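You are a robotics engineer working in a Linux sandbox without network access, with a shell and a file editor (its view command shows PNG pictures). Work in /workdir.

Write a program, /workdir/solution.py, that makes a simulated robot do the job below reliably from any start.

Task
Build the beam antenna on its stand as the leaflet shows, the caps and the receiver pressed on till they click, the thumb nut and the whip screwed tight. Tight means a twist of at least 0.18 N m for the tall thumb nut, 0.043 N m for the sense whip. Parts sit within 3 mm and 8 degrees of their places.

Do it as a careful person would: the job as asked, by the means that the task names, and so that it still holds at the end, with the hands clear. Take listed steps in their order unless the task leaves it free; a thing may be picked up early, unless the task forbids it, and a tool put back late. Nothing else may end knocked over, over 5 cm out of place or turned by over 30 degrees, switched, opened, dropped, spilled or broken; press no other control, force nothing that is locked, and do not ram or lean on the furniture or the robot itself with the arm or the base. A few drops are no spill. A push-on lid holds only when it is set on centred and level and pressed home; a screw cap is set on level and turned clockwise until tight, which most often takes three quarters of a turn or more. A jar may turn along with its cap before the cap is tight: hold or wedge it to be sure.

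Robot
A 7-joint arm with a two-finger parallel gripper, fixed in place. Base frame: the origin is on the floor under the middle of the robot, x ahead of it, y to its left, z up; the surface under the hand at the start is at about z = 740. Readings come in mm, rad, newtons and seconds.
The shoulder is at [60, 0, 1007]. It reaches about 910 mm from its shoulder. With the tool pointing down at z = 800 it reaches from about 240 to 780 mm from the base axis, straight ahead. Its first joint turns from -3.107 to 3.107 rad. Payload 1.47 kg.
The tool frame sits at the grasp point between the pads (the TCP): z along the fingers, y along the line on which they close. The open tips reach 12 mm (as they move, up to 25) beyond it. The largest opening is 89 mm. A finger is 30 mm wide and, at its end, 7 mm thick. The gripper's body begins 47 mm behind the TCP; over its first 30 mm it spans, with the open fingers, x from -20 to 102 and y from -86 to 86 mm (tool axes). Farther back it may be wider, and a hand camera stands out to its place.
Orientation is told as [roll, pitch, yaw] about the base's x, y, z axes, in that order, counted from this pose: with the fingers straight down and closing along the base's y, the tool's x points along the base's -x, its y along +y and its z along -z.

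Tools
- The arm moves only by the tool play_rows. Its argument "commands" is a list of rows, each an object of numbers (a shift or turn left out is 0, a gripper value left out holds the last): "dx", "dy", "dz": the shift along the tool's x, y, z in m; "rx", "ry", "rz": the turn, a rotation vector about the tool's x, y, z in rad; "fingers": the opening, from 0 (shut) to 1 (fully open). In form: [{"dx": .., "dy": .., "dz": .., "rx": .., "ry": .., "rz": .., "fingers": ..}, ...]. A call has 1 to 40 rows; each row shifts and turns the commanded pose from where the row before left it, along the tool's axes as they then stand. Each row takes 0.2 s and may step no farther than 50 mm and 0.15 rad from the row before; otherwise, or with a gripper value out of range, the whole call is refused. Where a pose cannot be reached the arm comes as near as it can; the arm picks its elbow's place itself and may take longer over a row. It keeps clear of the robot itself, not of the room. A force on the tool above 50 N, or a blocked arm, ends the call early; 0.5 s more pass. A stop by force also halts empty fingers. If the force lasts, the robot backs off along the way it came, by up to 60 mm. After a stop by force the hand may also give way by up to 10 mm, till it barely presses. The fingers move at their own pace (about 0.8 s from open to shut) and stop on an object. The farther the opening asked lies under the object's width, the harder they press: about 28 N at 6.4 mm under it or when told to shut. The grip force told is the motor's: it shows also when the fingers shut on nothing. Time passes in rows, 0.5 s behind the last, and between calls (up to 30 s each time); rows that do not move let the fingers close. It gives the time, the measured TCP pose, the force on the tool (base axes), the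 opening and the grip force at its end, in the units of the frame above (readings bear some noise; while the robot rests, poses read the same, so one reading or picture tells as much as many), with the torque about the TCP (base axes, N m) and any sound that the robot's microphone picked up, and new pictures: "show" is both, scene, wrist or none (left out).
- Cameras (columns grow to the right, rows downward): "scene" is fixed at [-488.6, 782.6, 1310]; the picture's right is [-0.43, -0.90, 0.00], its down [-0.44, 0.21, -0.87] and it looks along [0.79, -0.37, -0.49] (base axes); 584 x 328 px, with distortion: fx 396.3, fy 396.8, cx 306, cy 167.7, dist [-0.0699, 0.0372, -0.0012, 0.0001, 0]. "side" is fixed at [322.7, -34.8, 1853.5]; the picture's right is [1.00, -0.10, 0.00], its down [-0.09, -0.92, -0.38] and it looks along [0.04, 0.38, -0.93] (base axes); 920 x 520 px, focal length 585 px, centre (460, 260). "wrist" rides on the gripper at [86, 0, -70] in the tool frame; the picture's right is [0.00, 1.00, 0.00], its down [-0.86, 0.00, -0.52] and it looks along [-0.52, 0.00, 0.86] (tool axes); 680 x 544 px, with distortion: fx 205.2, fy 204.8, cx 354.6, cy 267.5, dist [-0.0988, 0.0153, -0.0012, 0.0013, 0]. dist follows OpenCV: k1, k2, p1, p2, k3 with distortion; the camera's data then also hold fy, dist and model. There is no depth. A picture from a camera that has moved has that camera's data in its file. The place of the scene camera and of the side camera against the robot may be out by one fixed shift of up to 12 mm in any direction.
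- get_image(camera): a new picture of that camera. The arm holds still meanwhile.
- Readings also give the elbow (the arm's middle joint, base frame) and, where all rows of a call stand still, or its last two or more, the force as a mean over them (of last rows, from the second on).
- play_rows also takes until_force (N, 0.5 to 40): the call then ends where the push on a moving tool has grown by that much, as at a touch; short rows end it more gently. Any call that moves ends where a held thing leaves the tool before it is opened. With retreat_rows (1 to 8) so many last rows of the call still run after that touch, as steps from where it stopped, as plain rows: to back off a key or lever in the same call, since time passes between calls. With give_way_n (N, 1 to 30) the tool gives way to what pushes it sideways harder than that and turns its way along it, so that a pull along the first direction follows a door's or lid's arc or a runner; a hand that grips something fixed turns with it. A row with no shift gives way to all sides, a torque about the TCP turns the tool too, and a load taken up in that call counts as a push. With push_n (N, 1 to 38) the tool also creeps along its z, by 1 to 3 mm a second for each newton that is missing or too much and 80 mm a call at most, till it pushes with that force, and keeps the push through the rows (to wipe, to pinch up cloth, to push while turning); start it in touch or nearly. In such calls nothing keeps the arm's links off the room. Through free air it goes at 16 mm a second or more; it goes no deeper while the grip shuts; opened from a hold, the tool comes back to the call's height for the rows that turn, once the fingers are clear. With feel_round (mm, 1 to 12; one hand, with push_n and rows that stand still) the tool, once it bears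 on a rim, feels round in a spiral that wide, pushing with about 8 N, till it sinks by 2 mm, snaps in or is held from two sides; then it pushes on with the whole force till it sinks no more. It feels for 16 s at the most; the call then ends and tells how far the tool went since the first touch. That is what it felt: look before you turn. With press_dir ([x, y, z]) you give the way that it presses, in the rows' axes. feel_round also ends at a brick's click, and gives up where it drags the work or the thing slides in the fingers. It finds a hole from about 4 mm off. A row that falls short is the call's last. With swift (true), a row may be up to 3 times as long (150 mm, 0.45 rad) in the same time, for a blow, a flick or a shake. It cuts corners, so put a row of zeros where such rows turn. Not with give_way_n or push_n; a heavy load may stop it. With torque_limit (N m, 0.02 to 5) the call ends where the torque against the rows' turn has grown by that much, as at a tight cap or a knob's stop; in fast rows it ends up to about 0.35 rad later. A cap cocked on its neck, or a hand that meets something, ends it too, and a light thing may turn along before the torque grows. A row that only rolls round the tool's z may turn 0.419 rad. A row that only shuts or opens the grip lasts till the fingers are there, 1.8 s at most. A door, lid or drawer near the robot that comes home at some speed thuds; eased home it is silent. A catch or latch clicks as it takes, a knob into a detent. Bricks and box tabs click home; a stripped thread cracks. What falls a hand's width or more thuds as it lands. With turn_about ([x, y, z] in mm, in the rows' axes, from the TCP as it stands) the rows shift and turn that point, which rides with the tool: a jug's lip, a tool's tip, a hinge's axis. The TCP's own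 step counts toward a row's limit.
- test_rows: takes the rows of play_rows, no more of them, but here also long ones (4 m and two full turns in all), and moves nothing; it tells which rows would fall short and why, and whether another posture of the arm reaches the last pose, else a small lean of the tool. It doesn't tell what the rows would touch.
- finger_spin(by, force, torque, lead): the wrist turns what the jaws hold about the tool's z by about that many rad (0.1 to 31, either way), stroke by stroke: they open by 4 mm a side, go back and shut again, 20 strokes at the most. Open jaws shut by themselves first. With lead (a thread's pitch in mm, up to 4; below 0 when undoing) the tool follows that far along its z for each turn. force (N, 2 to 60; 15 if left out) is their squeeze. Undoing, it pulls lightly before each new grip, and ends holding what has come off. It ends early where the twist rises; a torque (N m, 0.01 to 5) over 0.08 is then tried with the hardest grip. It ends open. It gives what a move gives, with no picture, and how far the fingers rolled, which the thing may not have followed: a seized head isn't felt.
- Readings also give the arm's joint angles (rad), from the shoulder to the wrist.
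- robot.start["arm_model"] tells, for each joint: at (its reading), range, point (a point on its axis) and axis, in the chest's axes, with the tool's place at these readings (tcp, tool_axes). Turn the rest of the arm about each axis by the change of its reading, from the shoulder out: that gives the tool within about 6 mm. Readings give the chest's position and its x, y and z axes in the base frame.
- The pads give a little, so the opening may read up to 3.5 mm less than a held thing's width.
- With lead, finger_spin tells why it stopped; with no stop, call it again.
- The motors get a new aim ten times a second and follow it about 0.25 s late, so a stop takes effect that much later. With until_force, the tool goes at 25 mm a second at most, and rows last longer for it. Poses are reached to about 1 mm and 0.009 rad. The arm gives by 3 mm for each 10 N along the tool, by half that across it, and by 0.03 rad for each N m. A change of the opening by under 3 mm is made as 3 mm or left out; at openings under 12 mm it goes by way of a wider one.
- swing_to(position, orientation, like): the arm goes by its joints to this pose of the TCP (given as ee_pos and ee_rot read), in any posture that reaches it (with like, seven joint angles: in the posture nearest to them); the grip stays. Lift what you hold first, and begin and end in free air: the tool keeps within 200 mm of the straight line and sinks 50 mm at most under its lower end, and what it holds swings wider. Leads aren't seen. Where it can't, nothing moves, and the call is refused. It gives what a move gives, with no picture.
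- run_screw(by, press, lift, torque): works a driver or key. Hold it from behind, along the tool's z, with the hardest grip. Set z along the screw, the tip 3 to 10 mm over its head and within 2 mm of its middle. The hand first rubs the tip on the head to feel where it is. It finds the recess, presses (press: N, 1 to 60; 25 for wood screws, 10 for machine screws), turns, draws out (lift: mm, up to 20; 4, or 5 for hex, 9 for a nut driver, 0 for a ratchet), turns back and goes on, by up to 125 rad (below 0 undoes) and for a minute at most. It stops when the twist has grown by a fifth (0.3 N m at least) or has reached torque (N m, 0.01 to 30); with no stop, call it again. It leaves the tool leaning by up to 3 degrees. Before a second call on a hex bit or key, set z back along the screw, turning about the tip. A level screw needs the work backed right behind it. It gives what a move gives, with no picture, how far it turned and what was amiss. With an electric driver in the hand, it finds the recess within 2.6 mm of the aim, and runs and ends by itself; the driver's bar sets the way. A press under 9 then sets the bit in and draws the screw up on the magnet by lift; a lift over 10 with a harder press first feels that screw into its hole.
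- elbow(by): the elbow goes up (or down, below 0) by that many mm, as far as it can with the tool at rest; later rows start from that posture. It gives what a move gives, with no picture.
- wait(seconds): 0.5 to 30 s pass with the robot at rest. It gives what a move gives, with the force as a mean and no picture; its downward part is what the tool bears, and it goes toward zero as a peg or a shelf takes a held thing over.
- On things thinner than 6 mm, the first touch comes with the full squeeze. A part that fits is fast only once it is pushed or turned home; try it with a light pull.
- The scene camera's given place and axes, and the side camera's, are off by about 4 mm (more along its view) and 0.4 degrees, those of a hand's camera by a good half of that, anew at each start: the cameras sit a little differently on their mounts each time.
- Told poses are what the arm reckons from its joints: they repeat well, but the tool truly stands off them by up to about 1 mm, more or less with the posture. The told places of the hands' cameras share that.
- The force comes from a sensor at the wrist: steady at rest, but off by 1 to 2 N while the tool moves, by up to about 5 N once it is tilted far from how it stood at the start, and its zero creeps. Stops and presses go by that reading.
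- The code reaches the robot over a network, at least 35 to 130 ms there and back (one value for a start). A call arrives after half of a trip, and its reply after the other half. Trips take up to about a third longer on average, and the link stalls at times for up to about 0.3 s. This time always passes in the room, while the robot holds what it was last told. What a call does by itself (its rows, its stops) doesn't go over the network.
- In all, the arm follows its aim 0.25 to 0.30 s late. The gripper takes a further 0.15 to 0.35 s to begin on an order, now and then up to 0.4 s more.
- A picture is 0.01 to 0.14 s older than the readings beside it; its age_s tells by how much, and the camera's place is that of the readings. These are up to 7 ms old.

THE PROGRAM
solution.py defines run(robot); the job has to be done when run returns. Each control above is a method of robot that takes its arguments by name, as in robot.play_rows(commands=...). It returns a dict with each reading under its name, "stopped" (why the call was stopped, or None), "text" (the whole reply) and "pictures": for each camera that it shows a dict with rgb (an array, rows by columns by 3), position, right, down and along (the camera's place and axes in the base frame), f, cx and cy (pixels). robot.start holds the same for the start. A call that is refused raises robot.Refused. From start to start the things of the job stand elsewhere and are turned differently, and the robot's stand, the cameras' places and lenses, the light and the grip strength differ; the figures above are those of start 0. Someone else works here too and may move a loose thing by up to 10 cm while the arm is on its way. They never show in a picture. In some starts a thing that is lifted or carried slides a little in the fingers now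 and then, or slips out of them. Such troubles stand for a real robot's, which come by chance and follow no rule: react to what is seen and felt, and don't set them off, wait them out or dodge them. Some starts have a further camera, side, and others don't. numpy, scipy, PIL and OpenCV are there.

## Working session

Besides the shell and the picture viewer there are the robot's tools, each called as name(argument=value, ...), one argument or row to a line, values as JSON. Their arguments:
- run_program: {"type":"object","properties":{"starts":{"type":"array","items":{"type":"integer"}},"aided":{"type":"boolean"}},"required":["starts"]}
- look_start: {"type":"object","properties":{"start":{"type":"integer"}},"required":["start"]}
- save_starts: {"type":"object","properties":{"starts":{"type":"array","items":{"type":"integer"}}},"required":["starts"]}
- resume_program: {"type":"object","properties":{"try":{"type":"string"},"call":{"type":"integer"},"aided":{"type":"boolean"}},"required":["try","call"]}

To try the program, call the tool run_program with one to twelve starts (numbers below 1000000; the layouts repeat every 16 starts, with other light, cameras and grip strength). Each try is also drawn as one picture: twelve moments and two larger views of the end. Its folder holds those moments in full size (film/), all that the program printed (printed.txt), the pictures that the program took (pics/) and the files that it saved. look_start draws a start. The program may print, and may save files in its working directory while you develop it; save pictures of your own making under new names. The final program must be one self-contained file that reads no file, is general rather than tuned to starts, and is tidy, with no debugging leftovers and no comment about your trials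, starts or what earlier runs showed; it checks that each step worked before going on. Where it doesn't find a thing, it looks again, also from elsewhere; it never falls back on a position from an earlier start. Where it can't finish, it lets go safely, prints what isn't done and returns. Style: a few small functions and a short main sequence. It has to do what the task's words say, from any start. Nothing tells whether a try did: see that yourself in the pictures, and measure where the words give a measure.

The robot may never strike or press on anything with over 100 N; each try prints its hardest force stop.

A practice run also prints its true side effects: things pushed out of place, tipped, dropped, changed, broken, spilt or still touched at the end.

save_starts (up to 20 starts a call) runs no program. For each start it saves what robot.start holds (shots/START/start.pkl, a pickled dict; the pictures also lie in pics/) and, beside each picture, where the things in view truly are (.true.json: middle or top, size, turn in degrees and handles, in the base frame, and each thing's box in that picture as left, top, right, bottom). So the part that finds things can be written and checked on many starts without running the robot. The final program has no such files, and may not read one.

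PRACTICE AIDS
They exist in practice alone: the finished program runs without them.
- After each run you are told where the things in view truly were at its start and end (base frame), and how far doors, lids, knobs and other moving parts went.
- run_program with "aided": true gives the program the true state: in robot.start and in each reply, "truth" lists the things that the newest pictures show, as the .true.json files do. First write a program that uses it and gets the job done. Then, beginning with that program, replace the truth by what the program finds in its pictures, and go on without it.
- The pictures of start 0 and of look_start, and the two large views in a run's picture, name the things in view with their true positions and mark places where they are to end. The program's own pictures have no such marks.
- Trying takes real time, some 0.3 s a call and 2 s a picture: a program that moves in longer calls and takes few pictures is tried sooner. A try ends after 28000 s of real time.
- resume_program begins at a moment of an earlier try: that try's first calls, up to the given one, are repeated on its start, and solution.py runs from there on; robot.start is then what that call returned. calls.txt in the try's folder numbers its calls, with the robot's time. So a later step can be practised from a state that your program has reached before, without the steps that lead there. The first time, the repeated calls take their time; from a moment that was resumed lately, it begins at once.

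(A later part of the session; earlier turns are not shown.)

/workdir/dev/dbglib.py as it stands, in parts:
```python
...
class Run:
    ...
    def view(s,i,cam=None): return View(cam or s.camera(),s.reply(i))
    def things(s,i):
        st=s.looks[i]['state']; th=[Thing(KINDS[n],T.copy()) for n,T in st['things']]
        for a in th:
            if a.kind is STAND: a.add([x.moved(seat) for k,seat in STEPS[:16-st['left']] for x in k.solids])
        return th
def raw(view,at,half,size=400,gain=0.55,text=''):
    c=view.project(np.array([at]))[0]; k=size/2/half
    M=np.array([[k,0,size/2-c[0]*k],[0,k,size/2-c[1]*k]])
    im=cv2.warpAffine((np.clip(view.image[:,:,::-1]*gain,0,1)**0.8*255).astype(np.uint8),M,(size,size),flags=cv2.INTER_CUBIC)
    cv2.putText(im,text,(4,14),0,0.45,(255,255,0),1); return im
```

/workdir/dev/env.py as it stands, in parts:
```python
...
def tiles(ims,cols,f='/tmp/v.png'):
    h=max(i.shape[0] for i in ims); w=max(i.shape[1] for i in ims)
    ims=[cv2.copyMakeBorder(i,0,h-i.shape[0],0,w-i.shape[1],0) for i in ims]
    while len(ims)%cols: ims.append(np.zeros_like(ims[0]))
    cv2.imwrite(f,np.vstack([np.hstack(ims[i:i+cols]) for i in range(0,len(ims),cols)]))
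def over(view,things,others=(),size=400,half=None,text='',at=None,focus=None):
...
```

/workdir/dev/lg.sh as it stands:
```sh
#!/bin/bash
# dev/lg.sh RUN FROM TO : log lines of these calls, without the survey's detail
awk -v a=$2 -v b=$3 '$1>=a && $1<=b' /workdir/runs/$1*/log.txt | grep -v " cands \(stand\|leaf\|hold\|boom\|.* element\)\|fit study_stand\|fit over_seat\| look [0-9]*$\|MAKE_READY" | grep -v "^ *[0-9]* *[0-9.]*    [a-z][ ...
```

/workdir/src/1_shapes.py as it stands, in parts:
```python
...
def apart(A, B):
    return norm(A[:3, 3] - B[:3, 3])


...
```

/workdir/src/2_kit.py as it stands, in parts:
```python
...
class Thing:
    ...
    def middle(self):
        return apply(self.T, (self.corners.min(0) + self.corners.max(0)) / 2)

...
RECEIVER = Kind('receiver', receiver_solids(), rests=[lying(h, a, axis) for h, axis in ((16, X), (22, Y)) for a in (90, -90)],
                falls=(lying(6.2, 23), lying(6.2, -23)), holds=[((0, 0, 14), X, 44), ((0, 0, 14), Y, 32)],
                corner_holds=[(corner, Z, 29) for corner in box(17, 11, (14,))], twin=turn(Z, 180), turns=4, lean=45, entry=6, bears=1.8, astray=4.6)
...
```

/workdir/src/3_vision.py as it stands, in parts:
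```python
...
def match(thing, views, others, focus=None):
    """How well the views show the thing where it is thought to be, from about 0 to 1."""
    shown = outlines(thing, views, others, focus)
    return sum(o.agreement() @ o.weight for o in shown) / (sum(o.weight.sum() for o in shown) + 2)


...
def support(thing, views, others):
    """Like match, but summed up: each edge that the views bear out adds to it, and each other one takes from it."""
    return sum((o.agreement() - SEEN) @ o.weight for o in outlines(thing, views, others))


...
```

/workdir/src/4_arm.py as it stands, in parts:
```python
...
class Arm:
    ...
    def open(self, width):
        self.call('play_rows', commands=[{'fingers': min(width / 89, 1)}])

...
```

run_program(
  starts=[22,23,24,26,27,29,16,17,18,19,30,31],
)

```text
start 22: the program ran to its end; ended at 1268 s after 615 calls; force stops 0; side effects: none; picture: runs/039_start22/film.png
truly, at the start (base frame, mm): antenna boom middle [306.0, 233.0, 759.0], turned 130.0 degrees; blue antenna element middle [808.0, 297.0, 747.0], turned 52.0 degrees; red antenna element middle [611.0, 156.0, 747.0], turned -139.0 degrees; orange antenna element middle [406.0, 250.0, 747.0], turned 40.0 degrees; yellow antenna element middle [569.0, 107.0, 747.0], turned 43.0 degrees; green antenna element middle [533.0, 353.0, 747.0], turned -175.0 degrees; purple antenna element middle [676.0, 244.0, 747.0], turned -159.0 degrees; tall thumb nut middle [269.0, 703.0, 751.0], turned 65.0 degrees; push cap middle [3.0, 619.0, 747.0], turned -158.0 degrees; push cap middle [175.0, 775.0, 747.0], turned 70.0 degrees; push cap middle [476.0, 500.0, 747.0], turned -65.0 degrees; push cap middle [258.0, 390.0, 747.0], turned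 -150.0 degrees; push cap middle [95.0, 393.0, 747.0], turned -10.0 degrees; push cap middle [265.0, 509.0, 747.0], turned 51.0 degrees; signal receiver middle [162.0, 646.0, 760.0], turned -44.0 degrees; sense whip middle [66.0, 666.0, 747.0], turned -64.0 degrees
truly, at the end (base frame, mm): antenna boom middle [366.0, 445.0, 809.0], turned -45.0 degrees; blue antenna element middle [271.0, 539.0, 813.0], turned 135.0 degrees; red antenna element middle [309.0, 502.0, 813.0], turned -45.0 degrees; orange antenna element middle [346.0, 465.0, 813.0], turned -45.0 degrees; yellow antenna element middle [408.0, 402.0, 813.0], turned 135.0 degrees; green antenna element middle [455.0, 356.0, 813.0], turned 135.0 degrees; purple antenna element middle [502.0, 309.0, 813.0], turned 135.0 degrees; tall thumb nut middle [377.0, 433.0, 823.0], turned 38.0 degrees; push cap middle [455.0, 356.0, 828.0], turned -176.0 degrees; push cap middle [408.0, 402.0, 828.0], turned 80.0 degrees; push cap middle [309.0, 502.0, 828.0], turned -110.0 degrees; push cap middle [271.0, 539.0, 828.0], turned 55.0 degrees; push cap middle [346.0, 464.0, 828.0], turned -40.0 degrees; push cap middle [502.0, 309.0, 828.0], turned 70.0 degrees; signal receiver middle [233.0, 577.0, 831.0], turned -45.0 degrees; sense whip middle [227.0, 584.0, 875.0], turned -172.0 degrees
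Starting the step anew: [call 76 carry step 0] stopped in row 5: the held thing left the tool; the commanded pose is now the measured one
The antenna is built.
calls 615 looks 92 sim 1268s real 1737s cpu 135s

start 23: the program ran to its end; ended at 1178 s after 574 calls; force stops 0; side effects: none; picture: runs/039_start23/film.png
truly, at the start (base frame, mm): antenna boom middle [338.0, 228.0, 759.0], turned -47.0 degrees; blue antenna element middle [535.0, 270.0, 747.0], turned -24.0 degrees; red antenna element middle [496.0, 132.0, 747.0], turned 42.0 degrees; orange antenna element middle [726.0, 195.0, 747.0], turned 45.0 degrees; yellow antenna element middle [798.0, 286.0, 747.0], turned 70.0 degrees; green antenna element middle [698.0, 68.0, 747.0], turned -170.0 degrees; purple antenna element middle [561.0, -24.0, 747.0], turned 91.0 degrees; tall thumb nut middle [255.0, 243.0, 751.0], turned 33.0 degrees; push cap middle [89.0, 423.0, 747.0], turned 45.0 degrees; push cap middle [260.0, 403.0, 747.0], turned -123.0 degrees; push cap middle [259.0, 482.0, 747.0], turned -132.0 degrees; push cap middle [-94.0, 607.0, 747.0], turned -43.0 degrees; push cap middle [44.0, 519.0, 747.0], turned -144.0 degrees; push cap middle [361.0, 539.0, 747.0], turned -61.0 degrees; signal receiver middle [66.0, 666.0, 760.0], turned 1.0 degrees; sense whip middle [-1.0, 591.0, 747.0], turned -176.0 degrees
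truly, at the end (base frame, mm): antenna boom middle [401.0, 409.0, 809.0], turned -45.0 degrees; blue antenna element middle [306.0, 504.0, 813.0], turned -45.0 degrees; red antenna element middle [343.0, 467.0, 813.0], turned 135.0 degrees; orange antenna element middle [381.0, 429.0, 813.0], turned 135.0 degrees; yellow antenna element middle [443.0, 367.0, 813.0], turned 135.0 degrees; green antenna element middle [490.0, 321.0, 813.0], turned 135.0 degrees; purple antenna element middle [537.0, 275.0, 813.0], turned 135.0 degrees; tall thumb nut middle [412.0, 398.0, 823.0], turned 58.0 degrees; push cap middle [381.0, 429.0, 828.0], turned 42.0 degrees; push cap middle [443.0, 367.0, 828.0], turned 151.0 degrees; push cap middle [343.0, 466.0, 828.0], turned -70.0 degrees; push cap middle [537.0, 274.0, 828.0], turned -70.0 degrees; push cap middle [490.0, 321.0, 828.0], turned -142.0 degrees; push cap middle [305.0, 504.0, 828.0], turned -176.0 degrees; signal receiver middle [267.0, 542.0, 831.0], turned -44.0 degrees; sense whip middle [261.0, 548.0, 875.0], turned -179.0 degrees
Starting the step anew: [call 137 grasp step 0] there is no way to take the whip
The antenna is built.
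calls 574 looks 87 sim 1178s real 1647s cpu 110s

start 24: the program ran to its end; ended at 1092 s after 538 calls; force stops 0; side effects: none; picture: runs/039_start24/film.png
truly, at the start (base frame, mm): antenna boom middle [417.0, 116.0, 759.0], turned -92.0 degrees; blue antenna element middle [638.0, -279.0, 747.0], turned -87.0 degrees; red antenna element middle [535.0, -29.0, 747.0], turned -88.0 degrees; orange antenna element middle [816.0, -124.0, 747.0], turned 98.0 degrees; yellow antenna element middle [378.0, -223.0, 747.0], turned -16.0 degrees; green antenna element middle [535.0, -140.0, 747.0], turned 164.0 degrees; purple antenna element middle [323.0, 38.0, 747.0], turned -38.0 degrees; tall thumb nut middle [574.0, 346.0, 751.0], turned -82.0 degrees; push cap middle [536.0, 619.0, 747.0], turned 146.0 degrees; push cap middle [388.0, 590.0, 747.0], turned -175.0 degrees; push cap middle [488.0, 357.0, 747.0], turned -75.0 degrees; push cap middle [454.0, 573.0, 747.0], turned 167.0 degrees; push cap middle [434.0, 407.0, 747.0], turned -147.0 degrees; push cap middle [731.0, 552.0, 747.0], turned -115.0 degrees; signal receiver middle [551.0, 269.0, 756.0], turned -105.0 degrees; sense whip middle [370.0, 534.0, 747.0], turned -4.0 degrees
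truly, at the end (base frame, mm): antenna boom middle [523.0, 156.0, 809.0], turned -90.0 degrees; blue antenna element middle [523.0, 290.0, 813.0], turned -90.0 degrees; red antenna element middle [523.0, 237.0, 813.0], turned -90.0 degrees; orange antenna element middle [523.0, 184.0, 813.0], turned 90.0 degrees; yellow antenna element middle [523.0, 96.0, 813.0], turned 90.0 degrees; green antenna element middle [523.0, 30.0, 813.0], turned -90.0 degrees; purple antenna element middle [523.0, -36.0, 813.0], turned -90.0 degrees; tall thumb nut middle [523.0, 140.0, 823.0], turned 62.0 degrees; push cap middle [523.0, 184.0, 828.0], turned 162.0 degrees; push cap middle [523.0, -36.0, 828.0], turned -177.0 degrees; push cap middle [523.0, 96.0, 828.0], turned -28.0 degrees; push cap middle [523.0, 30.0, 828.0], turned 151.0 degrees; push cap middle [523.0, 290.0, 828.0], turned -126.0 degrees; push cap middle [523.0, 237.0, 828.0], turned -159.0 degrees; signal receiver middle [523.0, 344.0, 831.0], turned -90.0 degrees; sense whip middle [523.0, 353.0, 875.0], turned -80.0 degrees
The antenna is built.
calls 538 looks 72 sim 1092s real 1509s cpu 82s

start 26: the program ran to its end; ended at 1170 s after 586 calls; force stops 0; side effects: none; picture: runs/039_start26/film.png
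truly, at the start (base frame, mm): antenna boom middle [362.0, 195.0, 759.0], turned 100.0 degrees; blue antenna element middle [582.0, 18.0, 747.0], turned 76.0 degrees; red antenna element middle [464.0, 110.0, 747.0], turned 179.0 degrees; orange antenna element middle [761.0, -121.0, 747.0], turned 51.0 degrees; yellow antenna element middle [505.0, -185.0, 747.0], turned 15.0 degrees; green antenna element middle [610.0, -106.0, 747.0], turned 4.0 degrees; purple antenna element middle [419.0, -135.0, 747.0], turned 9.0 degrees; tall thumb nut middle [487.0, 606.0, 751.0], turned -99.0 degrees; push cap middle [598.0, 367.0, 747.0], turned 91.0 degrees; push cap middle [349.0, 633.0, 747.0], turned -57.0 degrees; push cap middle [361.0, 545.0, 747.0], turned 27.0 degrees; push cap middle [465.0, 293.0, 747.0], turned -17.0 degrees; push cap middle [583.0, 448.0, 747.0], turned 89.0 degrees; push cap middle [698.0, 361.0, 747.0], turned 131.0 degrees; signal receiver middle [648.0, 396.0, 756.0], turned 91.0 degrees; sense whip middle [566.0, 307.0, 747.0], turned -76.0 degrees
truly, at the end (base frame, mm): antenna boom middle [574.0, 207.0, 809.0], turned -90.0 degrees; blue antenna element middle [574.0, 341.0, 813.0], turned 90.0 degrees; red antenna element middle [574.0, 288.0, 813.0], turned 90.0 degrees; orange antenna element middle [574.0, 235.0, 813.0], turned 90.0 degrees; yellow antenna element middle [574.0, 146.0, 813.0], turned 90.0 degrees; green antenna element middle [575.0, 81.0, 813.0], turned 90.0 degrees; purple antenna element middle [575.0, 15.0, 813.0], turned 90.0 degrees; tall thumb nut middle [574.0, 190.0, 823.0], turned -2.0 degrees; push cap middle [574.0, 147.0, 828.0], turned 164.0 degrees; push cap middle [575.0, 15.0, 828.0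], turned -69.0 degrees; push cap middle [574.0, 81.0, 828.0], turned -18.0 degrees; push cap middle [574.0, 288.0, 828.0], turned -170.0 degrees; push cap middle [574.0, 341.0, 828.0], turned 53.0 degrees; push cap middle [574.0, 235.0, 828.0], turned 150.0 degrees; signal receiver middle [573.0, 395.0, 831.0], turned -90.0 degrees; sense whip middle [573.0, 404.0, 875.0], turned -103.0 degrees
The antenna is built.
calls 586 looks 76 sim 1170s real 1633s cpu 107s

start 27: the program ran to its end; ended at 1376 s after 691 calls; force stops 0; side effects: none; picture: runs/039_start27/film.png
truly, at the start (base frame, mm): antenna boom middle [371.0, 16.0, 759.0], turned -87.0 degrees; blue antenna element middle [547.0, -297.0, 747.0], turned 30.0 degrees; red antenna element middle [303.0, -263.0, 747.0], turned -7.0 degrees; orange antenna element middle [664.0, -346.0, 747.0], turned -11.0 degrees; yellow antenna element middle [436.0, -344.0, 747.0], turned -14.0 degrees; green antenna element middle [473.0, -122.0, 747.0], turned 136.0 degrees; purple antenna element middle [367.0, -298.0, 747.0], turned 0.0 degrees; tall thumb nut middle [296.0, 349.0, 751.0], turned 179.0 degrees; push cap middle [311.0, 175.0, 747.0], turned 41.0 degrees; push cap middle [452.0, 263.0, 747.0], turned 116.0 degrees; push cap middle [529.0, 164.0, 747.0], turned -71.0 degrees; push cap middle [500.0, 567.0, 747.0], turned 20.0 degrees; push cap middle [373.0, 398.0, 747.0], turned -95.0 degrees; push cap middle [423.0, 155.0, 747.0], turned 75.0 degrees; signal receiver middle [639.0, 280.0, 756.0], turned -62.0 degrees; sense whip middle [435.0, 322.0, 747.0], turned 41.0 degrees
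truly, at the end (base frame, mm): antenna boom middle [523.0, 55.0, 809.0], turned -90.0 degrees; blue antenna element middle [523.0, 189.0, 813.0], turned 90.0 degrees; red antenna element middle [523.0, 136.0, 813.0], turned 90.0 degrees; orange antenna element middle [523.0, 84.0, 813.0], turned 90.0 degrees; yellow antenna element middle [523.0, -4.0, 813.0], turned 90.0 degrees; green antenna element middle [523.0, -71.0, 813.0], turned 90.0 degrees; purple antenna element middle [523.0, -137.0, 813.0], turned 90.0 degrees; tall thumb nut middle [523.0, 40.0, 823.0], turned 34.0 degrees; push cap middle [523.0, 136.0, 828.0], turned 46.0 degrees; push cap middle [523.0, 189.0, 828.0], turned 33.0 degrees; push cap middle [523.0, 83.0, 828.0], turned 17.0 degrees; push cap middle [523.0, -71.0, 828.0], turned 19.0 degrees; push cap middle [523.0, -5.0, 828.0], turned -103.0 degrees; push cap middle [523.0, -137.0, 828.0], turned 36.0 degrees; signal receiver middle [523.0, 243.0, 831.0], turned -90.0 degrees; sense whip middle [523.0, 252.0, 875.0], turned -19.0 degrees
Starting the step anew: [call 133 carry step 0] stopped in row 5: the held thing left the tool; the commanded pose is now the measured one
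Starting the step anew: [call 300 carry step 5] the held thing left the tool; the commanded pose is now the measured one
Starting the step anew: [call 375 carry step 7] stopped in row 5: the held thing left the tool; the commanded pose is now the measured one
Starting the step anew: [call 412 carry step 7] the held thing left the tool; the commanded pose is now the measured one
The antenna is built.
calls 691 looks 125 sim 1376s real 1770s cpu 149s

start 29: the program ran to its end; ended at 1235 s after 581 calls; force stops 0; side effects: none; picture: runs/039_start29/film.png
truly, at the start (base frame, mm): antenna boom middle [272.0, 109.0, 759.0], turned -94.0 degrees; blue antenna element middle [537.0, -319.0, 747.0], turned 17.0 degrees; red antenna element middle [321.0, -356.0, 747.0], turned 11.0 degrees; orange antenna element middle [802.0, -317.0, 747.0], turned -100.0 degrees; yellow antenna element middle [481.0, -164.0, 747.0], turned -98.0 degrees; green antenna element middle [609.0, -184.0, 747.0], turned 3.0 degrees; purple antenna element middle [457.0, -288.0, 747.0], turned 3.0 degrees; tall thumb nut middle [433.0, 425.0, 751.0], turned -138.0 degrees; push cap middle [382.0, 341.0, 747.0], turned -39.0 degrees; push cap middle [503.0, 158.0, 747.0], turned -81.0 degrees; push cap middle [672.0, 381.0, 747.0], turned 173.0 degrees; push cap middle [459.0, 308.0, 747.0], turned -74.0 degrees; push cap middle [435.0, 358.0, 747.0], turned 102.0 degrees; push cap middle [325.0, 121.0, 747.0], turned 179.0 degrees; signal receiver middle [612.0, 258.0, 756.0], turned -85.0 degrees; sense whip middle [515.0, 221.0, 747.0], turned -91.0 degrees
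truly, at the end (base frame, mm): antenna boom middle [523.0, 56.0, 809.0], turned -90.0 degrees; blue antenna element middle [523.0, 190.0, 813.0], turned 90.0 degrees; red antenna element middle [523.0, 137.0, 813.0], turned 90.0 degrees; orange antenna element middle [523.0, 84.0, 813.0], turned -90.0 degrees; yellow antenna element middle [524.0, -4.0, 813.0], turned -90.0 degrees; green antenna element middle [524.0, -70.0, 813.0], turned 90.0 degrees; purple antenna element middle [525.0, -136.0, 813.0], turned 90.0 degrees; tall thumb nut middle [524.0, 40.0, 823.0], turned 154.0 degrees; push cap middle [524.0, -4.0, 828.0], turned -54.0 degrees; push cap middle [523.0, 137.0, 828.0], turned -7.0 degrees; push cap middle [524.0, -136.0, 828.0], turned 172.0 degrees; push cap middle [523.0, 190.0, 828.0], turned -60.0 degrees; push cap middle [524.0, -70.0, 828.0], turned 115.0 degrees; push cap middle [523.0, 84.0, 828.0], turned 157.0 degrees; signal receiver middle [522.0, 244.0, 831.0], turned -89.0 degrees; sense whip middle [522.0, 253.0, 875.0], turned 94.0 degrees
Starting the step anew: [call 141 carry step 0] stopped in row 4: the held thing left the tool; the commanded pose is now the measured one
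The antenna is built.
calls 581 looks 85 sim 1235s real 1660s cpu 143s

start 16: the program ran to its end; ended at 1452 s after 724 calls; force stops 0; side effects: none; picture: runs/039_start16/film.png
truly, at the start (base frame, mm): antenna boom middle [298.0, 303.0, 759.0], turned 140.0 degrees; blue antenna element middle [842.0, 338.0, 747.0], turned 47.0 degrees; red antenna element middle [537.0, 80.0, 747.0], turned 77.0 degrees; orange antenna element middle [598.0, 211.0, 747.0], turned 46.0 degrees; yellow antenna element middle [619.0, 133.0, 747.0], turned 45.0 degrees; green antenna element middle [740.0, 178.0, 747.0], turned -106.0 degrees; purple antenna element middle [628.0, 342.0, 747.0], turned -71.0 degrees; tall thumb nut middle [269.0, 614.0, 751.0], turned -128.0 degrees; push cap middle [100.0, 777.0, 747.0], turned 60.0 degrees; push cap middle [100.0, 712.0, 747.0], turned 67.0 degrees; push cap middle [6.0, 534.0, 747.0], turned -44.0 degrees; push cap middle [347.0, 686.0, 747.0], turned 165.0 degrees; push cap middle [185.0, 605.0, 747.0], turned 64.0 degrees; push cap middle [242.0, 499.0, 747.0], turned 162.0 degrees; signal receiver middle [273.0, 432.0, 756.0], turned -162.0 degrees; sense whip middle [332.0, 611.0, 747.0], turned -153.0 degrees
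truly, at the end (base frame, mm): antenna boom middle [436.0, 445.0, 809.0], turned -44.0 degrees; blue antenna element middle [340.0, 539.0, 813.0], turned 136.0 degrees; red antenna element middle [378.0, 501.0, 813.0], turned 136.0 degrees; orange antenna element middle [416.0, 464.0, 813.0], turned 136.0 degrees; yellow antenna element middle [478.0, 403.0, 813.0], turned 136.0 degrees; green antenna element middle [526.0, 357.0, 813.0], turned -44.0 degrees; purple antenna element middle [572.0, 311.0, 813.0], turned -45.0 degrees; tall thumb nut middle [447.0, 434.0, 823.0], turned 78.0 degrees; push cap middle [416.0, 465.0, 828.0], turned 64.0 degrees; push cap middle [478.0, 403.0, 828.0], turned 64.0 degrees; push cap middle [526.0, 357.0, 828.0], turned -53.0 degrees; push cap middle [573.0, 310.0, 828.0], turned 147.0 degrees; push cap middle [378.0, 502.0, 828.0], turned 26.0 degrees; push cap middle [340.0, 539.0, 828.0], turned 101.0 degrees; signal receiver middle [302.0, 576.0, 834.0], turned 135.0 degrees; sense whip middle [342.0, 354.0, 769.0], turned -13.0 degrees
Starting the step anew: [call 535 squeeze step 14] the receiver did not click
Starting the step anew: [call 568 mount_next step 14] the receiver is not to be seen
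Starting the step anew: [call 598 mount_next step 14] the receiver is not to be seen
Starting the step anew: [call 630 mount_next step 14] the receiver is not to be seen
Starting the step anew: [call 661 mount_next step 14] the receiver is not to be seen
Starting the step anew: [call 691 mount_next step 14] the receiver is not to be seen
Starting the step anew: [call 723 mount_next step 14] the receiver is not to be seen
Not mounted: receiver, whip
calls 724 looks 155 sim 1452s real 1842s cpu 221s

start 17: the program ran to its end; ended at 1101 s after 562 calls; force stops 0; side effects: none; picture: runs/039_start17/film.png
truly, at the start (base frame, mm): antenna boom middle [343.0, 107.0, 759.0], turned -91.0 degrees; blue antenna element middle [508.0, -281.0, 747.0], turned -180.0 degrees; red antenna element middle [277.0, -250.0, 747.0], turned 170.0 degrees; orange antenna element middle [388.0, -24.0, 747.0], turned -1.0 degrees; yellow antenna element middle [593.0, -312.0, 747.0], turned -140.0 degrees; green antenna element middle [549.0, -103.0, 747.0], turned -63.0 degrees; purple antenna element middle [390.0, -250.0, 747.0], turned -18.0 degrees; tall thumb nut middle [423.0, 131.0, 751.0], turned -83.0 degrees; push cap middle [516.0, 228.0, 747.0], turned 87.0 degrees; push cap middle [285.0, 91.0, 747.0], turned -78.0 degrees; push cap middle [390.0, 280.0, 747.0], turned -149.0 degrees; push cap middle [525.0, 296.0, 747.0], turned 83.0 degrees; push cap middle [448.0, 282.0, 747.0], turned -142.0 degrees; push cap middle [726.0, 323.0, 747.0], turned -9.0 degrees; signal receiver middle [483.0, 519.0, 756.0], turned 52.0 degrees; sense whip middle [303.0, 363.0, 747.0], turned 159.0 degrees
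truly, at the end (base frame, mm): antenna boom middle [523.0, 56.0, 809.0], turned -90.0 degrees; blue antenna element middle [524.0, 190.0, 813.0], turned -90.0 degrees; red antenna element middle [524.0, 137.0, 813.0], turned -90.0 degrees; orange antenna element middle [523.0, 84.0, 813.0], turned 90.0 degrees; yellow antenna element middle [523.0, -4.0, 813.0], turned -90.0 degrees; green antenna element middle [523.0, -70.0, 813.0], turned -90.0 degrees; purple antenna element middle [522.0, -136.0, 813.0], turned 90.0 degrees; tall thumb nut middle [523.0, 40.0, 823.0], turned -110.0 degrees; push cap middle [523.0, -4.0, 828.0], turned 145.0 degrees; push cap middle [522.0, -136.0, 828.0], turned -93.0 degrees; push cap middle [523.0, 84.0, 828.0], turned 176.0 degrees; push cap middle [524.0, 190.0, 828.0], turned 23.0 degrees; push cap middle [524.0, 137.0, 828.0], turned -146.0 degrees; push cap middle [522.0, -70.0, 828.0], turned -15.0 degrees; signal receiver middle [456.0, 233.0, 758.0], turned -89.0 degrees; sense whip middle [308.0, 532.0, 769.0], turned -32.0 degrees
Starting the step anew: [call 395 carry step 12] the cap does not sit right in the fingers
Starting the step anew: [call 536 inspect step 14] the receiver does not sit on its seat
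Traceback (most recent call last):
  File "solution.py", line 1454, in run
    try: _run(robot)
         ~~~~^^^^^^^
  File "solution.py", line 1363, in run
    survey(job)
    ~~~~~~^^^^^
  File "solution.py", line 1427, in g
    r=f(job,*a,**k)
  File "solution.py", line 1112, in survey
    if not (first or part in known or study(job, part)):
                                      ~~~~~^^^^^^^^^^^
  File "solution.py", line 1427, in g
    r=f(job,*a,**k)
  File "solution.py", line 1072, in study
    things = [part] + [thing for _, thing in chart.candidates(kind, kind.rests + kind.falls, 2)]
                                                                    ~~~~~~~~~~~^~~~~~~~~~~~
TypeError: can only concatenate list (not "tuple") to list

calls 562 looks 97 sim 1101s real 1512s cpu 148s

start 18: the program ran to its end; ended at 993 s after 485 calls; force stops 0; side effects: none; picture: runs/039_start18/film.png
truly, at the start (base frame, mm): antenna boom middle [308.0, -55.0, 759.0], turned -94.0 degrees; blue antenna element middle [469.0, -472.0, 747.0], turned -9.0 degrees; red antenna element middle [389.0, -517.0, 747.0], turned -13.0 degrees; orange antenna element middle [569.0, -203.0, 747.0], turned -109.0 degrees; yellow antenna element middle [417.0, -163.0, 747.0], turned -6.0 degrees; green antenna element middle [629.0, -373.0, 747.0], turned 5.0 degrees; purple antenna element middle [371.0, -335.0, 747.0], turned 93.0 degrees; tall thumb nut middle [632.0, 80.0, 751.0], turned 82.0 degrees; push cap middle [477.0, 313.0, 747.0], turned 34.0 degrees; push cap middle [472.0, 155.0, 747.0], turned -61.0 degrees; push cap middle [372.0, 217.0, 747.0], turned -128.0 degrees; push cap middle [676.0, 152.0, 747.0], turned -52.0 degrees; push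 cap middle [507.0, 41.0, 747.0], turned 180.0 degrees; push cap middle [360.0, 61.0, 747.0], turned -151.0 degrees; signal receiver middle [396.0, 336.0, 756.0], turned -98.0 degrees; sense whip middle [712.0, 228.0, 747.0], turned -31.0 degrees
truly, at the end (base frame, mm): antenna boom middle [523.0, -43.0, 809.0], turned -90.0 degrees; blue antenna element middle [524.0, 90.0, 813.0], turned 90.0 degrees; red antenna element middle [524.0, 37.0, 813.0], turned 90.0 degrees; orange antenna element middle [523.0, -16.0, 813.0], turned -90.0 degrees; yellow antenna element middle [523.0, -104.0, 813.0], turned 90.0 degrees; green antenna element middle [523.0, -170.0, 813.0], turned 90.0 degrees; purple antenna element middle [523.0, -235.0, 813.0], turned 90.0 degrees; tall thumb nut middle [523.0, -60.0, 823.0], turned 158.0 degrees; push cap middle [523.0, -169.0, 828.0], turned -3.0 degrees; push cap middle [522.0, -235.0, 828.0], turned -29.0 degrees; push cap middle [523.0, -103.0, 828.0], turned -136.0 degrees; push cap middle [524.0, 38.0, 828.0], turned -77.0 degrees; push cap middle [523.0, -15.0, 828.0], turned -151.0 degrees; push cap middle [524.0, 91.0, 828.0], turned 135.0 degrees; signal receiver middle [524.0, 145.0, 831.0], turned -90.0 degrees; sense whip middle [524.0, 154.0, 875.0], turned 142.0 degrees
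The antenna is built.
calls 485 looks 68 sim 993s real 1349s cpu 75s

start 19: the program ran to its end; ended at 1050 s after 527 calls; force stops 0; side effects: none; picture: runs/039_start19/film.png
truly, at the start (base frame, mm): antenna boom middle [316.0, 240.0, 759.0], turned -44.0 degrees; blue antenna element middle [691.0, 176.0, 747.0], turned -14.0 degrees; red antenna element middle [524.0, -32.0, 747.0], turned -134.0 degrees; orange antenna element middle [526.0, 222.0, 747.0], turned 3.0 degrees; yellow antenna element middle [383.0, 87.0, 747.0], turned 66.0 degrees; green antenna element middle [465.0, 157.0, 747.0], turned 39.0 degrees; purple antenna element middle [672.0, -18.0, 747.0], turned 82.0 degrees; tall thumb nut middle [139.0, 344.0, 751.0], turned -167.0 degrees; push cap middle [356.0, 557.0, 747.0], turned 32.0 degrees; push cap middle [148.0, 736.0, 747.0], turned -10.0 degrees; push cap middle [-3.0, 465.0, 747.0], turned 73.0 degrees; push cap middle [307.0, 595.0, 747.0], turned 117.0 degrees; push cap middle [296.0, 537.0, 747.0], turned -129.0 degrees; push cap middle [380.0, 463.0, 747.0], turned -96.0 degrees; signal receiver middle [91.0, 601.0, 756.0], turned 94.0 degrees; sense whip middle [148.0, 526.0, 747.0], turned 25.0 degrees
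truly, at the end (base frame, mm): antenna boom middle [436.0, 374.0, 809.0], turned -45.0 degrees; blue antenna element middle [342.0, 470.0, 813.0], turned -45.0 degrees; red antenna element middle [379.0, 432.0, 813.0], turned -45.0 degrees; orange antenna element middle [417.0, 395.0, 813.0], turned -45.0 degrees; yellow antenna element middle [479.0, 332.0, 813.0], turned 135.0 degrees; green antenna element middle [525.0, 285.0, 813.0], turned 135.0 degrees; purple antenna element middle [572.0, 238.0, 813.0], turned 135.0 degrees; tall thumb nut middle [447.0, 363.0, 823.0], turned 6.0 degrees; push cap middle [342.0, 470.0, 828.0], turned -12.0 degrees; push cap middle [572.0, 238.0, 828.0], turned -46.0 degrees; push cap middle [479.0, 332.0, 828.0], turned 75.0 degrees; push cap middle [379.0, 432.0, 828.0], turned 41.0 degrees; push cap middle [525.0, 285.0, 828.0], turned -49.0 degrees; push cap middle [417.0, 394.0, 828.0], turned -9.0 degrees; signal receiver middle [304.0, 508.0, 831.0], turned -46.0 degrees; sense whip middle [298.0, 514.0, 875.0], turned 166.0 degrees
The antenna is built.
calls 527 looks 76 sim 1050s real 1486s cpu 95s

start 30: the program ran to its end; ended at 1181 s after 573 calls; force stops 0; side effects: none; picture: runs/039_start30/film.png
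truly, at the start (base frame, mm): antenna boom middle [350.0, 20.0, 759.0], turned -91.0 degrees; blue antenna element middle [424.0, -173.0, 747.0], turned 7.0 degrees; red antenna element middle [291.0, -306.0, 747.0], turned -169.0 degrees; orange antenna element middle [631.0, -98.0, 747.0], turned 175.0 degrees; yellow antenna element middle [523.0, -121.0, 747.0], turned 47.0 degrees; green antenna element middle [684.0, -375.0, 747.0], turned -4.0 degrees; purple antenna element middle [457.0, -385.0, 747.0], turned -139.0 degrees; tall thumb nut middle [558.0, 191.0, 751.0], turned 128.0 degrees; push cap middle [654.0, 396.0, 747.0], turned 0.0 degrees; push cap middle [285.0, 181.0, 747.0], turned 45.0 degrees; push cap middle [401.0, 200.0, 747.0], turned 79.0 degrees; push cap middle [380.0, 371.0, 747.0], turned 57.0 degrees; push cap middle [500.0, 288.0, 747.0], turned 8.0 degrees; push cap middle [349.0, 452.0, 747.0], turned 86.0 degrees; signal receiver middle [531.0, 438.0, 760.0], turned 10.0 degrees; sense whip middle [445.0, 387.0, 747.0], turned 107.0 degrees
truly, at the end (base frame, mm): antenna boom middle [523.0, 56.0, 809.0], turned -90.0 degrees; blue antenna element middle [523.0, 190.0, 813.0], turned 90.0 degrees; red antenna element middle [523.0, 137.0, 813.0], turned -90.0 degrees; orange antenna element middle [523.0, 84.0, 813.0], turned 90.0 degrees; yellow antenna element middle [523.0, -4.0, 813.0], turned 90.0 degrees; green antenna element middle [523.0, -70.0, 813.0], turned 90.0 degrees; purple antenna element middle [522.0, -136.0, 813.0], turned -90.0 degrees; tall thumb nut middle [523.0, 40.0, 823.0], turned -51.0 degrees; push cap middle [523.0, 84.0, 828.0], turned -13.0 degrees; push cap middle [523.0, 137.0, 828.0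], turned 50.0 degrees; push cap middle [523.0, 190.0, 828.0], turned -20.0 degrees; push cap middle [523.0, -4.0, 828.0], turned 58.0 degrees; push cap middle [523.0, -70.0, 828.0], turned 102.0 degrees; push cap middle [522.0, -136.0, 828.0], turned 41.0 degrees; signal receiver middle [523.0, 244.0, 831.0], turned -90.0 degrees; sense whip middle [523.0, 253.0, 875.0], turned -46.0 degrees
Starting the step anew: [call 34 restage step 0] the thumb nut met something on its way down
The antenna is built.
calls 573 looks 90 sim 1181s real 1560s cpu 108s

start 31: the program ran to its end; ended at 410 s after 185 calls; force stops 0; side effects: none; picture: runs/039_start31/film.png
truly, at the start (base frame, mm): antenna boom middle [330.0, -183.0, 759.0], turned 90.0 degrees; blue antenna element middle [480.0, -482.0, 747.0], turned -164.0 degrees; red antenna element middle [352.0, -492.0, 747.0], turned 151.0 degrees; orange antenna element middle [646.0, -526.0, 747.0], turned -157.0 degrees; yellow antenna element middle [441.0, -356.0, 747.0], turned -85.0 degrees; green antenna element middle [750.0, -385.0, 747.0], turned -112.0 degrees; purple antenna element middle [561.0, -277.0, 747.0], turned -82.0 degrees; tall thumb nut middle [622.0, -6.0, 751.0], turned -6.0 degrees; push cap middle [391.0, 273.0, 747.0], turned 38.0 degrees; push cap middle [674.0, 302.0, 747.0], turned -67.0 degrees; push cap middle [293.0, 200.0, 747.0], turned 13.0 degrees; push cap middle [470.0, 188.0, 747.0], turned 43.0 degrees; push cap middle [491.0, 89.0, 747.0], turned 46.0 degrees; push cap middle [583.0, 89.0, 747.0], turned -162.0 degrees; signal receiver middle [657.0, 168.0, 756.0], turned 79.0 degrees; sense whip middle [315.0, 82.0, 747.0], turned 66.0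 degrees
truly, at the end (base frame, mm): antenna boom middle [330.0, -183.0, 759.0], turned 90.0 degrees; blue antenna element middle [480.0, -482.0, 747.0], turned -164.0 degrees; red antenna element middle [352.0, -492.0, 747.0], turned 151.0 degrees; orange antenna element middle [394.0, 165.0, 747.0], turned -120.0 degrees; yellow antenna element middle [441.0, -356.0, 747.0], turned -85.0 degrees; green antenna element middle [744.0, -377.0, 747.0], turned -129.0 degrees; purple antenna element middle [357.0, 346.0, 747.0], turned -30.0 degrees; tall thumb nut middle [436.0, -225.0, 757.0], turned -31.0 degrees; push cap middle [391.0, 273.0, 747.0], turned 38.0 degrees; push cap middle [674.0, 302.0, 747.0], turned -67.0 degrees; push cap middle [293.0, 200.0, 747.0], turned 13.0 degrees; push cap middle [470.0, 188.0, 747.0], turned 43.0 degrees; push cap middle [447.0, 338.0, 747.0], turned 21.0 degrees; push cap middle [306.0, 420.0, 747.0], turned -128.0 degrees; signal receiver middle [624.0, 141.0, 756.0], turned 165.0 degrees; sense whip middle [315.0, 82.0, 747.0], turned 66.0 degrees
Starting the step anew: [call 60 carry step 0] stopped in row 4: the held thing left the tool; the commanded pose is now the measured one
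Starting the step anew: [call 150 carry step 0] the held thing left the tool; the commanded pose is now the measured one
Traceback (most recent call last):
  File "solution.py", line 1454, in run
    try: _run(robot)
         ~~~~^^^^^^^
  File "solution.py", line 1363, in run
    survey(job)
    ~~~~~~^^^^^
  File "solution.py", line 1427, in g
    r=f(job,*a,**k)
  File "solution.py", line 1112, in survey
    if not (first or part in known or study(job, part)):
                                      ~~~~~^^^^^^^^^^^
  File "solution.py", line 1427, in g
    r=f(job,*a,**k)
  File "solution.py", line 1072, in study
    things = [part] + [thing for _, thing in chart.candidates(kind, kind.rests + kind.falls, 2)]
                                                                    ~~~~~~~~~~~^~~~~~~~~~~~
TypeError: can only concatenate list (not "tuple") to list

calls 185 looks 48 sim 410s real 655s cpu 111s
```

```bash
cd /workdir; python3 dev/summ.py 039 | cut -c1-330; grep -nE "receiver" runs/039_start16/log.txt | cut -c1-190 | head -40; dev/lg.sh 039_start16 508 536 170
```

```text
039_start16 restaged 10 snapN 9,9,8,8,9,9 ['nosnap65.3'] tq 2 retries {} carr:0.02(cap@94) inseA:0.47(stand@205) inspA:0.51(stand@526) insp:0.30(receiver@526)
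039_start17 restaged 8 snapN 9,9,9,9,10,10 ['refused@433', 'refused@435'] tq 2 retries {'red@176': 2, 'purple@259': 2} carr:-0.03(cap@395) inseA:0.42(stand@531) inspA:0.49(stand@160) insp:0.01(receiver@536)
039_start18 restaged 6 snapN 10,8,9,10,10,10 ['snap55.5'] tq 4 retries {'green@228': 2} carr:0.20(cap@276) inseA:0.49(stand@223) inspA:0.51(stand@450) insp:0.32(cap@431)
039_start19 restaged 8 snapN 7,8,9,8,8,8 ['snap55.6'] tq 4 retries {'blue@184': 2, 'orange@218': 2} carr:0.22(receiver@118) inseA:0.50(stand@168) inspA:0.52(stand@184) insp:0.30(cap@456)
039_start22 restaged 9 snapN 8,9,9,8,10,10 ['thud@77', 'snap55.5'] tq 4 retries {'red@282': 2, 'yellow@317': 9, 'purple@367': 4} carr:0.13(cap@178) inseA:0.50(stand@602) inspA:0.52(stand@264) insp:0.39(cap@447)
039_start23 restaged 9 snapN 10,10,13,8,11,9 ['refused@182', 'snap55.5'] tq 4 retries {'orange@266': 2, 'green@301': 2, 'purple@319': 2} carr:0.21(cap@96) inseA:0.48(stand@217) inspA:0.51(stand@233) insp:0.37(cap@454)
039_start24 restaged 8 snapN 8,8,8,8,5,9 ['snap55.6'] tq 4 retries {'purple@283': 6} carr:0.04(cap@115) inseA:0.45(stand@180) inspA:0.50(stand@196) insp:0.35(cap@367)
039_start26 restaged 10 snapN 9,8,10,10,13,10 ['refused@539', 'snap55.4'] tq 4 retries {'red@244': 2, 'orange@262': 2, 'green@297': 4, 'cap@487': 3} carr:0.15(cap@501) inseA:0.48(stand@209) inspA:0.53(stand@460) insp:0.33(cap@527)
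039_start27 restaged 8 snapN 8,9,9,9,9,9 ['thud@133', 'thud@300', 'thud@375', 'thud@412', 'snap55.7'] tq 4 retries {'red@248': 2, 'orange@267': 3, 'yellow@327': 3, 'green@348': 2} carr:0.17(cap@105) inseA:0.45(stand@215) inspA:0.49(stand@655) insp:0.34(cap@510)
039_start29 restaged 7 snapN 9,8,9,9,8,9 ['snap56.0'] tq 4 retries {'red@238': 2, 'receiver@513': 5} carr:0.17(cap@489) inseA:0.46(stand@489) inspA:0.48(stand@545) insp:0.28(cap@513)
039_start30 restaged 8 snapN 10,9,9,9,8,10 ['snap55.7'] tq 4 retries {'orange@280': 3} carr:0.14(cap@135) inseA:0.45(stand@560) inspA:0.48(stand@537) insp:0.31(cap@517)
039_start31 restaged 7 snapN  [] tq 0 retries {} carr:0.25(cap@137)
33:  12   19.1    cands receiver 0.58:[277.6 417.7 755.7] y-162.7 t90.0 0.41:[277.5 417.6 755.7] y17.1 t90.0 0.25:[294.4 435.3 762.0] y-58.5 t90.0
64:  18   59.1      fit refit receiver 0.51 [277.5 417.1 755.6] y-162.0 t90.0 moved [-0.04 -0.6  -0.11] turned 0.8 
85:  18   59.1    receiver [277.5 417.1 755.6] y-162.0 t90.0
281: 127  252.9    MAKE_READY receiver[277.5 417.1 755.6] y-162.0 t90.0
282: 127  252.9      RESTAGE receiver[277.5 417.1 755.6] y-162.0 t90.0
283: 127  252.9        GRASP receiver[277.5 417.1 755.6] y-162.0 t90.0
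289: 132  264.0          LOCATE receiver[277.5 417.1 755.6] y-162.0 t90.0
292: 133  264.8            search receiver 0.60 [277.7 417.7 755.6] y-162.2 t90.0 moved [ 0.23  0.53 -0.01]
304: 141  279.4          fit carry receiver 0.48 [268.0 417.3 774.1] y-4.2 t89.8 moved [-0.08 -0.26  0.06] turned 0.1 
951: 507  957.9  MOUNT_NEXT receiver
952: 507  957.9    MAKE_READY receiver[268.0 418.0 762.0] y0.0 t90.0
953: 507  957.9    GRASP receiver[268.0 418.0 762.0] y0.0 t90.0
959: 512  966.8      LOCATE receiver[268.0 418.0 762.0] y0.0 t90.0
962: 513  967.6        search receiver 0.29 [267.9 419.1 762.0] y157.7 t90.0 moved [-0.11  1.09 -0.03]
975: 521  982.7        fit carry receiver 0.31 [301.5 575.5 833.8] y-44.6 t0.3 moved [0.19 0.2  0.15] turned 0.2 
982: 525  987.9    INSPECT receiver[301.8 576.1 815.8] y-44.6 t0.0
986: 526  988.8      fit inspect receiver 0.30 [302.1 575.5 818.6] y-44.7 t0.1 moved [ 0.13 -0.29  3.05] turned 0.3 
987: 526  988.8    SQUEEZE receiver[302.1 575.5 818.6] y-44.7 t0.1
997: 535 1009.9      SETBACK the receiver did not click
1034: 555 1042.3      fit over_seat receiver 0.30 [301.4 575.7 817.5] y-44.3 t1.8 moved [-0.02 -0.1   2.19] turned 1.7 
1035: 555 1042.3      fit over_seat receiver 0.28 [301.5 575.9 818.9] y-44.8 t1.1 moved [ 0.08  0.14 -2.38] turned 1.2 
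1036: 555 1042.3    cands receiver 0.06:[486.3 -141.7 762.0] y-155.2 t90.0 0.06:[464.2 -158.4 762.0] y13.1 t90.0 0.04:[461.4 -160.9 756.0] y132.0 t90.0
1056: 568 1072.1    cands receiver 0.05:[435.8 34.1 762.0] y-64.7 t90.0 0.04:[393.7 -335.2 762.0] y-10.7 t90.0 0.03:[413.8 55.7 762.0] y16.4 t90.0
1057: 568 1072.1    offset [ 0.07 -1.89  0.61 -0.01 -0.24  0.14] missing ['receiver']
1065: 568 1072.1  MOUNT_NEXT receiver
1066: 568 1072.1    SETBACK the receiver is not to be seen
1101: 586 1114.7      fit over_seat receiver 0.28 [301.0 575.6 817.1] y-44.1 t1.7 moved [-0.01 -0.27  1.93] turned 1.8 
1102: 586 1114.7      fit over_seat receiver 0.26 [301.4 575.8 819.0] y-45.1 t0.4 moved [ 0.4  -0.11 -2.22] turned 0.9 
1103: 586 1114.7    cands receiver 0.07:[454.8 -241.9 762.0] y71.2 t90.0 0.06:[456.9 -242.9 762.0] y-98.7 t90.0 0.05:[482.1 -34.1 756.0] y-48.3 t90.0
1122: 598 1147.2    cands receiver 0.06:[455.8 -241.8 762.0] y-98.6 t90.0 0.05:[384.6 -344.8 762.0] y39.0 t90.0 0.04:[435.7 -260.9 762.0] y63.3 t90.0
1123: 598 1147.2    offset [ 0.07 -1.89  0.61 -0.01 -0.24  0.14] missing ['receiver']
1131: 598 1147.2  MOUNT_NEXT receiver
1132: 598 1147.2    SETBACK the receiver is not to be seen
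1168: 617 1189.4      fit over_seat receiver 0.29 [301.2 575.7 817.3] y-44.0 t1.3 moved [ 0.18 -0.17  1.98] turned 1.3 
1169: 617 1189.4      fit over_seat receiver 0.26 [301.4 575.8 818.9] y-44.9 t0.5 moved [ 0.37 -0.05 -2.43] turned 0.7 
1170: 617 1189.4    cands receiver 0.08:[469.0 -121.8 762.1] y51.7 t90.0 0.07:[416.6 -306.2 761.9] y119.5 t90.0 0.07:[417.2 -306.9 762.0] y-41.4 t90.0
1190: 630 1221.7    cands receiver 0.09:[500.0 -419.7 762.0] y-6.2 t90.0 0.08:[416.1 -305.8 761.9] y92.0 t90.0 0.06:[501.6 -424.7 756.0] y40.7 t90.0
1191: 630 1221.7    offset [ 0.07 -1.89  0.61 -0.01 -0.24  0.14] missing ['receiver']
1199: 630 1221.7  MOUNT_NEXT receiver
1200: 630 1221.7    SETBACK the receiver is not to be seen
508 . play_ n1 [573.5 311.0 900.1] y45.6 t0.2 F [-0.2 -0.7 -0.4] o 23.8 0.1
509 . play_ n1 o46 [573.6 311.1 900.1] y45.6 t0.2 F [-0.1 -0.7 -0.3] o 45.5 0.1
510 . swing [391.3 374.6 879.1] y22.3 t32.4 F [-0.9  0.5 -0.4] o 45.5 0.1 [ 1.06  0.31  0.01  1.95 -0.61  1.13  1.08]
511 . swing [239.1 417.9 900.1] y-0.0 t60.0 F [ 0.   1.4 -0.8] o 45.5 0.1 [ 1.45  0.13  0.14  2.33 -1.23  1.19  2.4 ]
512 . play_ n3 [239.6 418.4 815.2] y-0.1 t60.0 F [-0.5  1.4 -0.5] o 45.5 0.2
512 LOCATE receiver[268.0 418.0 762.0] y0.0 t90.0
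513 . play_ n1 look [239.6 417.9 815.2] y0.0 t60.0 F [-0.2  1.1 -0.6] o 45.5 0.1
513 search receiver 0.29 [267.9 419.1 762.0] y157.7 t90.0 moved [-0.11  1.09 -0.03]
514 . play_ n1 [240.0 418.9 815.2] y0.0 t60.0 F [-0.1  0.8 -0.6] o 45.5 0.1
515 . play_ n9 F4 [240.1 419.1 770.3] y-0.1 t60.0 F [-0.6  1.3 -0.5] o 45.5 0.0
516 . play_ n1 o0 [239.6 419.0 770.1] y0.0 t60.0 F [-0.1  0.8 -0.3] o 32.0 27.7
516 plan width 32 grip [-8.1 0.0 28.3] y-180.0 t30.0 target [301.6 575.6 815.8] y-44.5 t0.1
516 INSERT
516 CARRY
517 . play_ n5 [239.5 419.0 905.6] y0.0 t60.0 F [-0.2  1.4 -1. ] o 32.0 28.0
518 . swing [282.1 512.5 923.3] y63.2 t48.2 F [-1.   0.9 -1.1] o 32.0 28.2 [ 1.41  0.51  0.07  1.63 -0.84  1.42  0.72]
519 . swing [296.0 581.3 909.9] y135.5 t30.0 F [-0.6  0.2 -0.6] o 32.0 27.8 [ 1.33  0.89  0.04  0.93 -0.46  1.63 -0.96]
520 . play_ n2 [295.6 581.3 862.3] y135.4 t30.0 F [-0.8 -0.1 -0.6] o 32.0 27.9
521 . play_ n1 look [295.6 581.0 861.9] y135.5 t30.0 F [-0.7  0.3 -0.9] o 32.0 28.0
521 fit carry receiver 0.31 [301.5 575.5 833.8] y-44.6 t0.3 moved [0.19 0.2  0.15] turned 0.2 
521 fit insert stand 0.47 [447.1 432.8 739.9] y-44.6 t0.0 moved [0.07 0.16 0.35] turned 0.2 
522 . play_ n1 [295.8 581.5 852.8] y135.4 t30.0 F [-1.   0.1 -0.7] o 32.0 28.5
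523 . play_ n4 F4 [295.8 581.7 847.2] y135.5 t30.0 F [-0.7  0.3  0.1] o 32.0 28.0 stopped in row 4: the force on the tool changed by as much as was aske
523 RELEASE
524 . play_ n1 o40 [295.6 581.7 847.2] y135.4 t30.2 F [-0.8  0.2 -0.5] o 39.9 0.1
525 . play_ n2 [295.4 581.7 892.4] y135.4 t30.1 F [-1.2  0.8 -0.6] o 39.9 0.1
525 INSPECT receiver[301.8 576.1 815.8] y-44.6 t0.0
526 . play_ n1 look [295.9 581.4 892.2] y135.4 t30.2 F [-1.2  0.  -0.5] o 39.9 0.1
526 fit inspect stand 0.51 [447.3 432.6 739.7] y-44.5 t0.1 moved [ 0.26 -0.23 -0.13] turned 0.2 
526 fit inspect receiver 0.30 [302.1 575.5 818.6] y-44.7 t0.1 moved [ 0.13 -0.29  3.05] turned 0.3 
526 SQUEEZE receiver[302.1 575.5 818.6] y-44.7 t0.1
527 . play_ n1 [295.9 581.5 902.5] y135.4 t30.2 F [-1.  -0.1 -0.9] o 39.9 0.1
528 . play_ n1 o72 [295.9 581.5 902.7] y135.4 t30.2 F [-1.1  0.  -0.8] o 71.9 0.1
529 . swing [350.0 559.3 972.0] y98.0 t66.4 F [-0.3  1.5 -0.6] o 71.9 0.1 [ 1.41  0.52  0.02  1.65 -1.26  1.3   0.03]
530 . swing [253.7 526.3 943.6] y125.6 t77.9 F [ 1.2  0.8 -0.7] o 71.9 0.2 [ 1.46  0.15  0.02  2.36 -2.06  0.99  1.01]
531 . play_ n6 [253.4 526.1 832.0] y125.6 t78.0 F [ 0.6  0.7 -1.3] o 71.9 0.1
532 . play_ n13 F4 [293.5 553.5 821.9] y125.5 t78.0 F [0.8 0.3 1.3] o 72.3 1.1
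533 . play_ n1 o0 [294.4 553.9 824.6] y125.0 t78.6 F [ 1.2 -0.1  3.5] o 65.3 28.1
534 . play_ n1 o72 [294.4 553.6 824.8] y124.9 t78.6 F [ 1.   0.9 -0.8] o 71.9 0.1
535 . play_ n6 [253.5 524.9 831.2] y125.4 t78.2 F [ 1.1  0.8 -0.9] o 71.9 0.2
535 SETBACK the receiver did not click
535 LET_GO
536 . play_ n4 [253.9 524.9 944.4] y125.4 t78.1 F [ 1.2  0.7 -0.5] o 71.9 0.0
536 SURVEY
536 LOOK_ROUND
```

```bash
cd /workdir; cat > /tmp/s.py <<'P'
exec(open('/workdir/dev/dbglib.py').read())
r=Run(sys.argv[1]); ims=[]
for i,l in enumerate(r.looks):
    for n,T0,T,rating in l['fits']:
        if n=='receiver':
            v=r.view(i); th=r.things(i); me=[t for t in th if t.kind is RECEIVER]; oth=[t for t in th if t not in me]; me=Thing(RECEIVER,T); tw=Thing(RECEIVER,T@RECEIVER.twin)
            d=apart(v.T,T); half=45*205/d
            ims+=[raw(v,me.middle(),half,300,text=f'{i} call {l["call"]} {l["by"]}'),over(v,[me],oth,300,half,f'{rating:.2f} s{support(me,[v],oth):.1f}',me.middle()),over(v,[tw],oth,300,half,f'twin {match(tw,[v],oth):.2f} s{support(tw,[v],oth):.1f}',me.middle())]
tiles(ims,6)
P
python3 /tmp/s.py 039_start16
```

```text
(no output)
```

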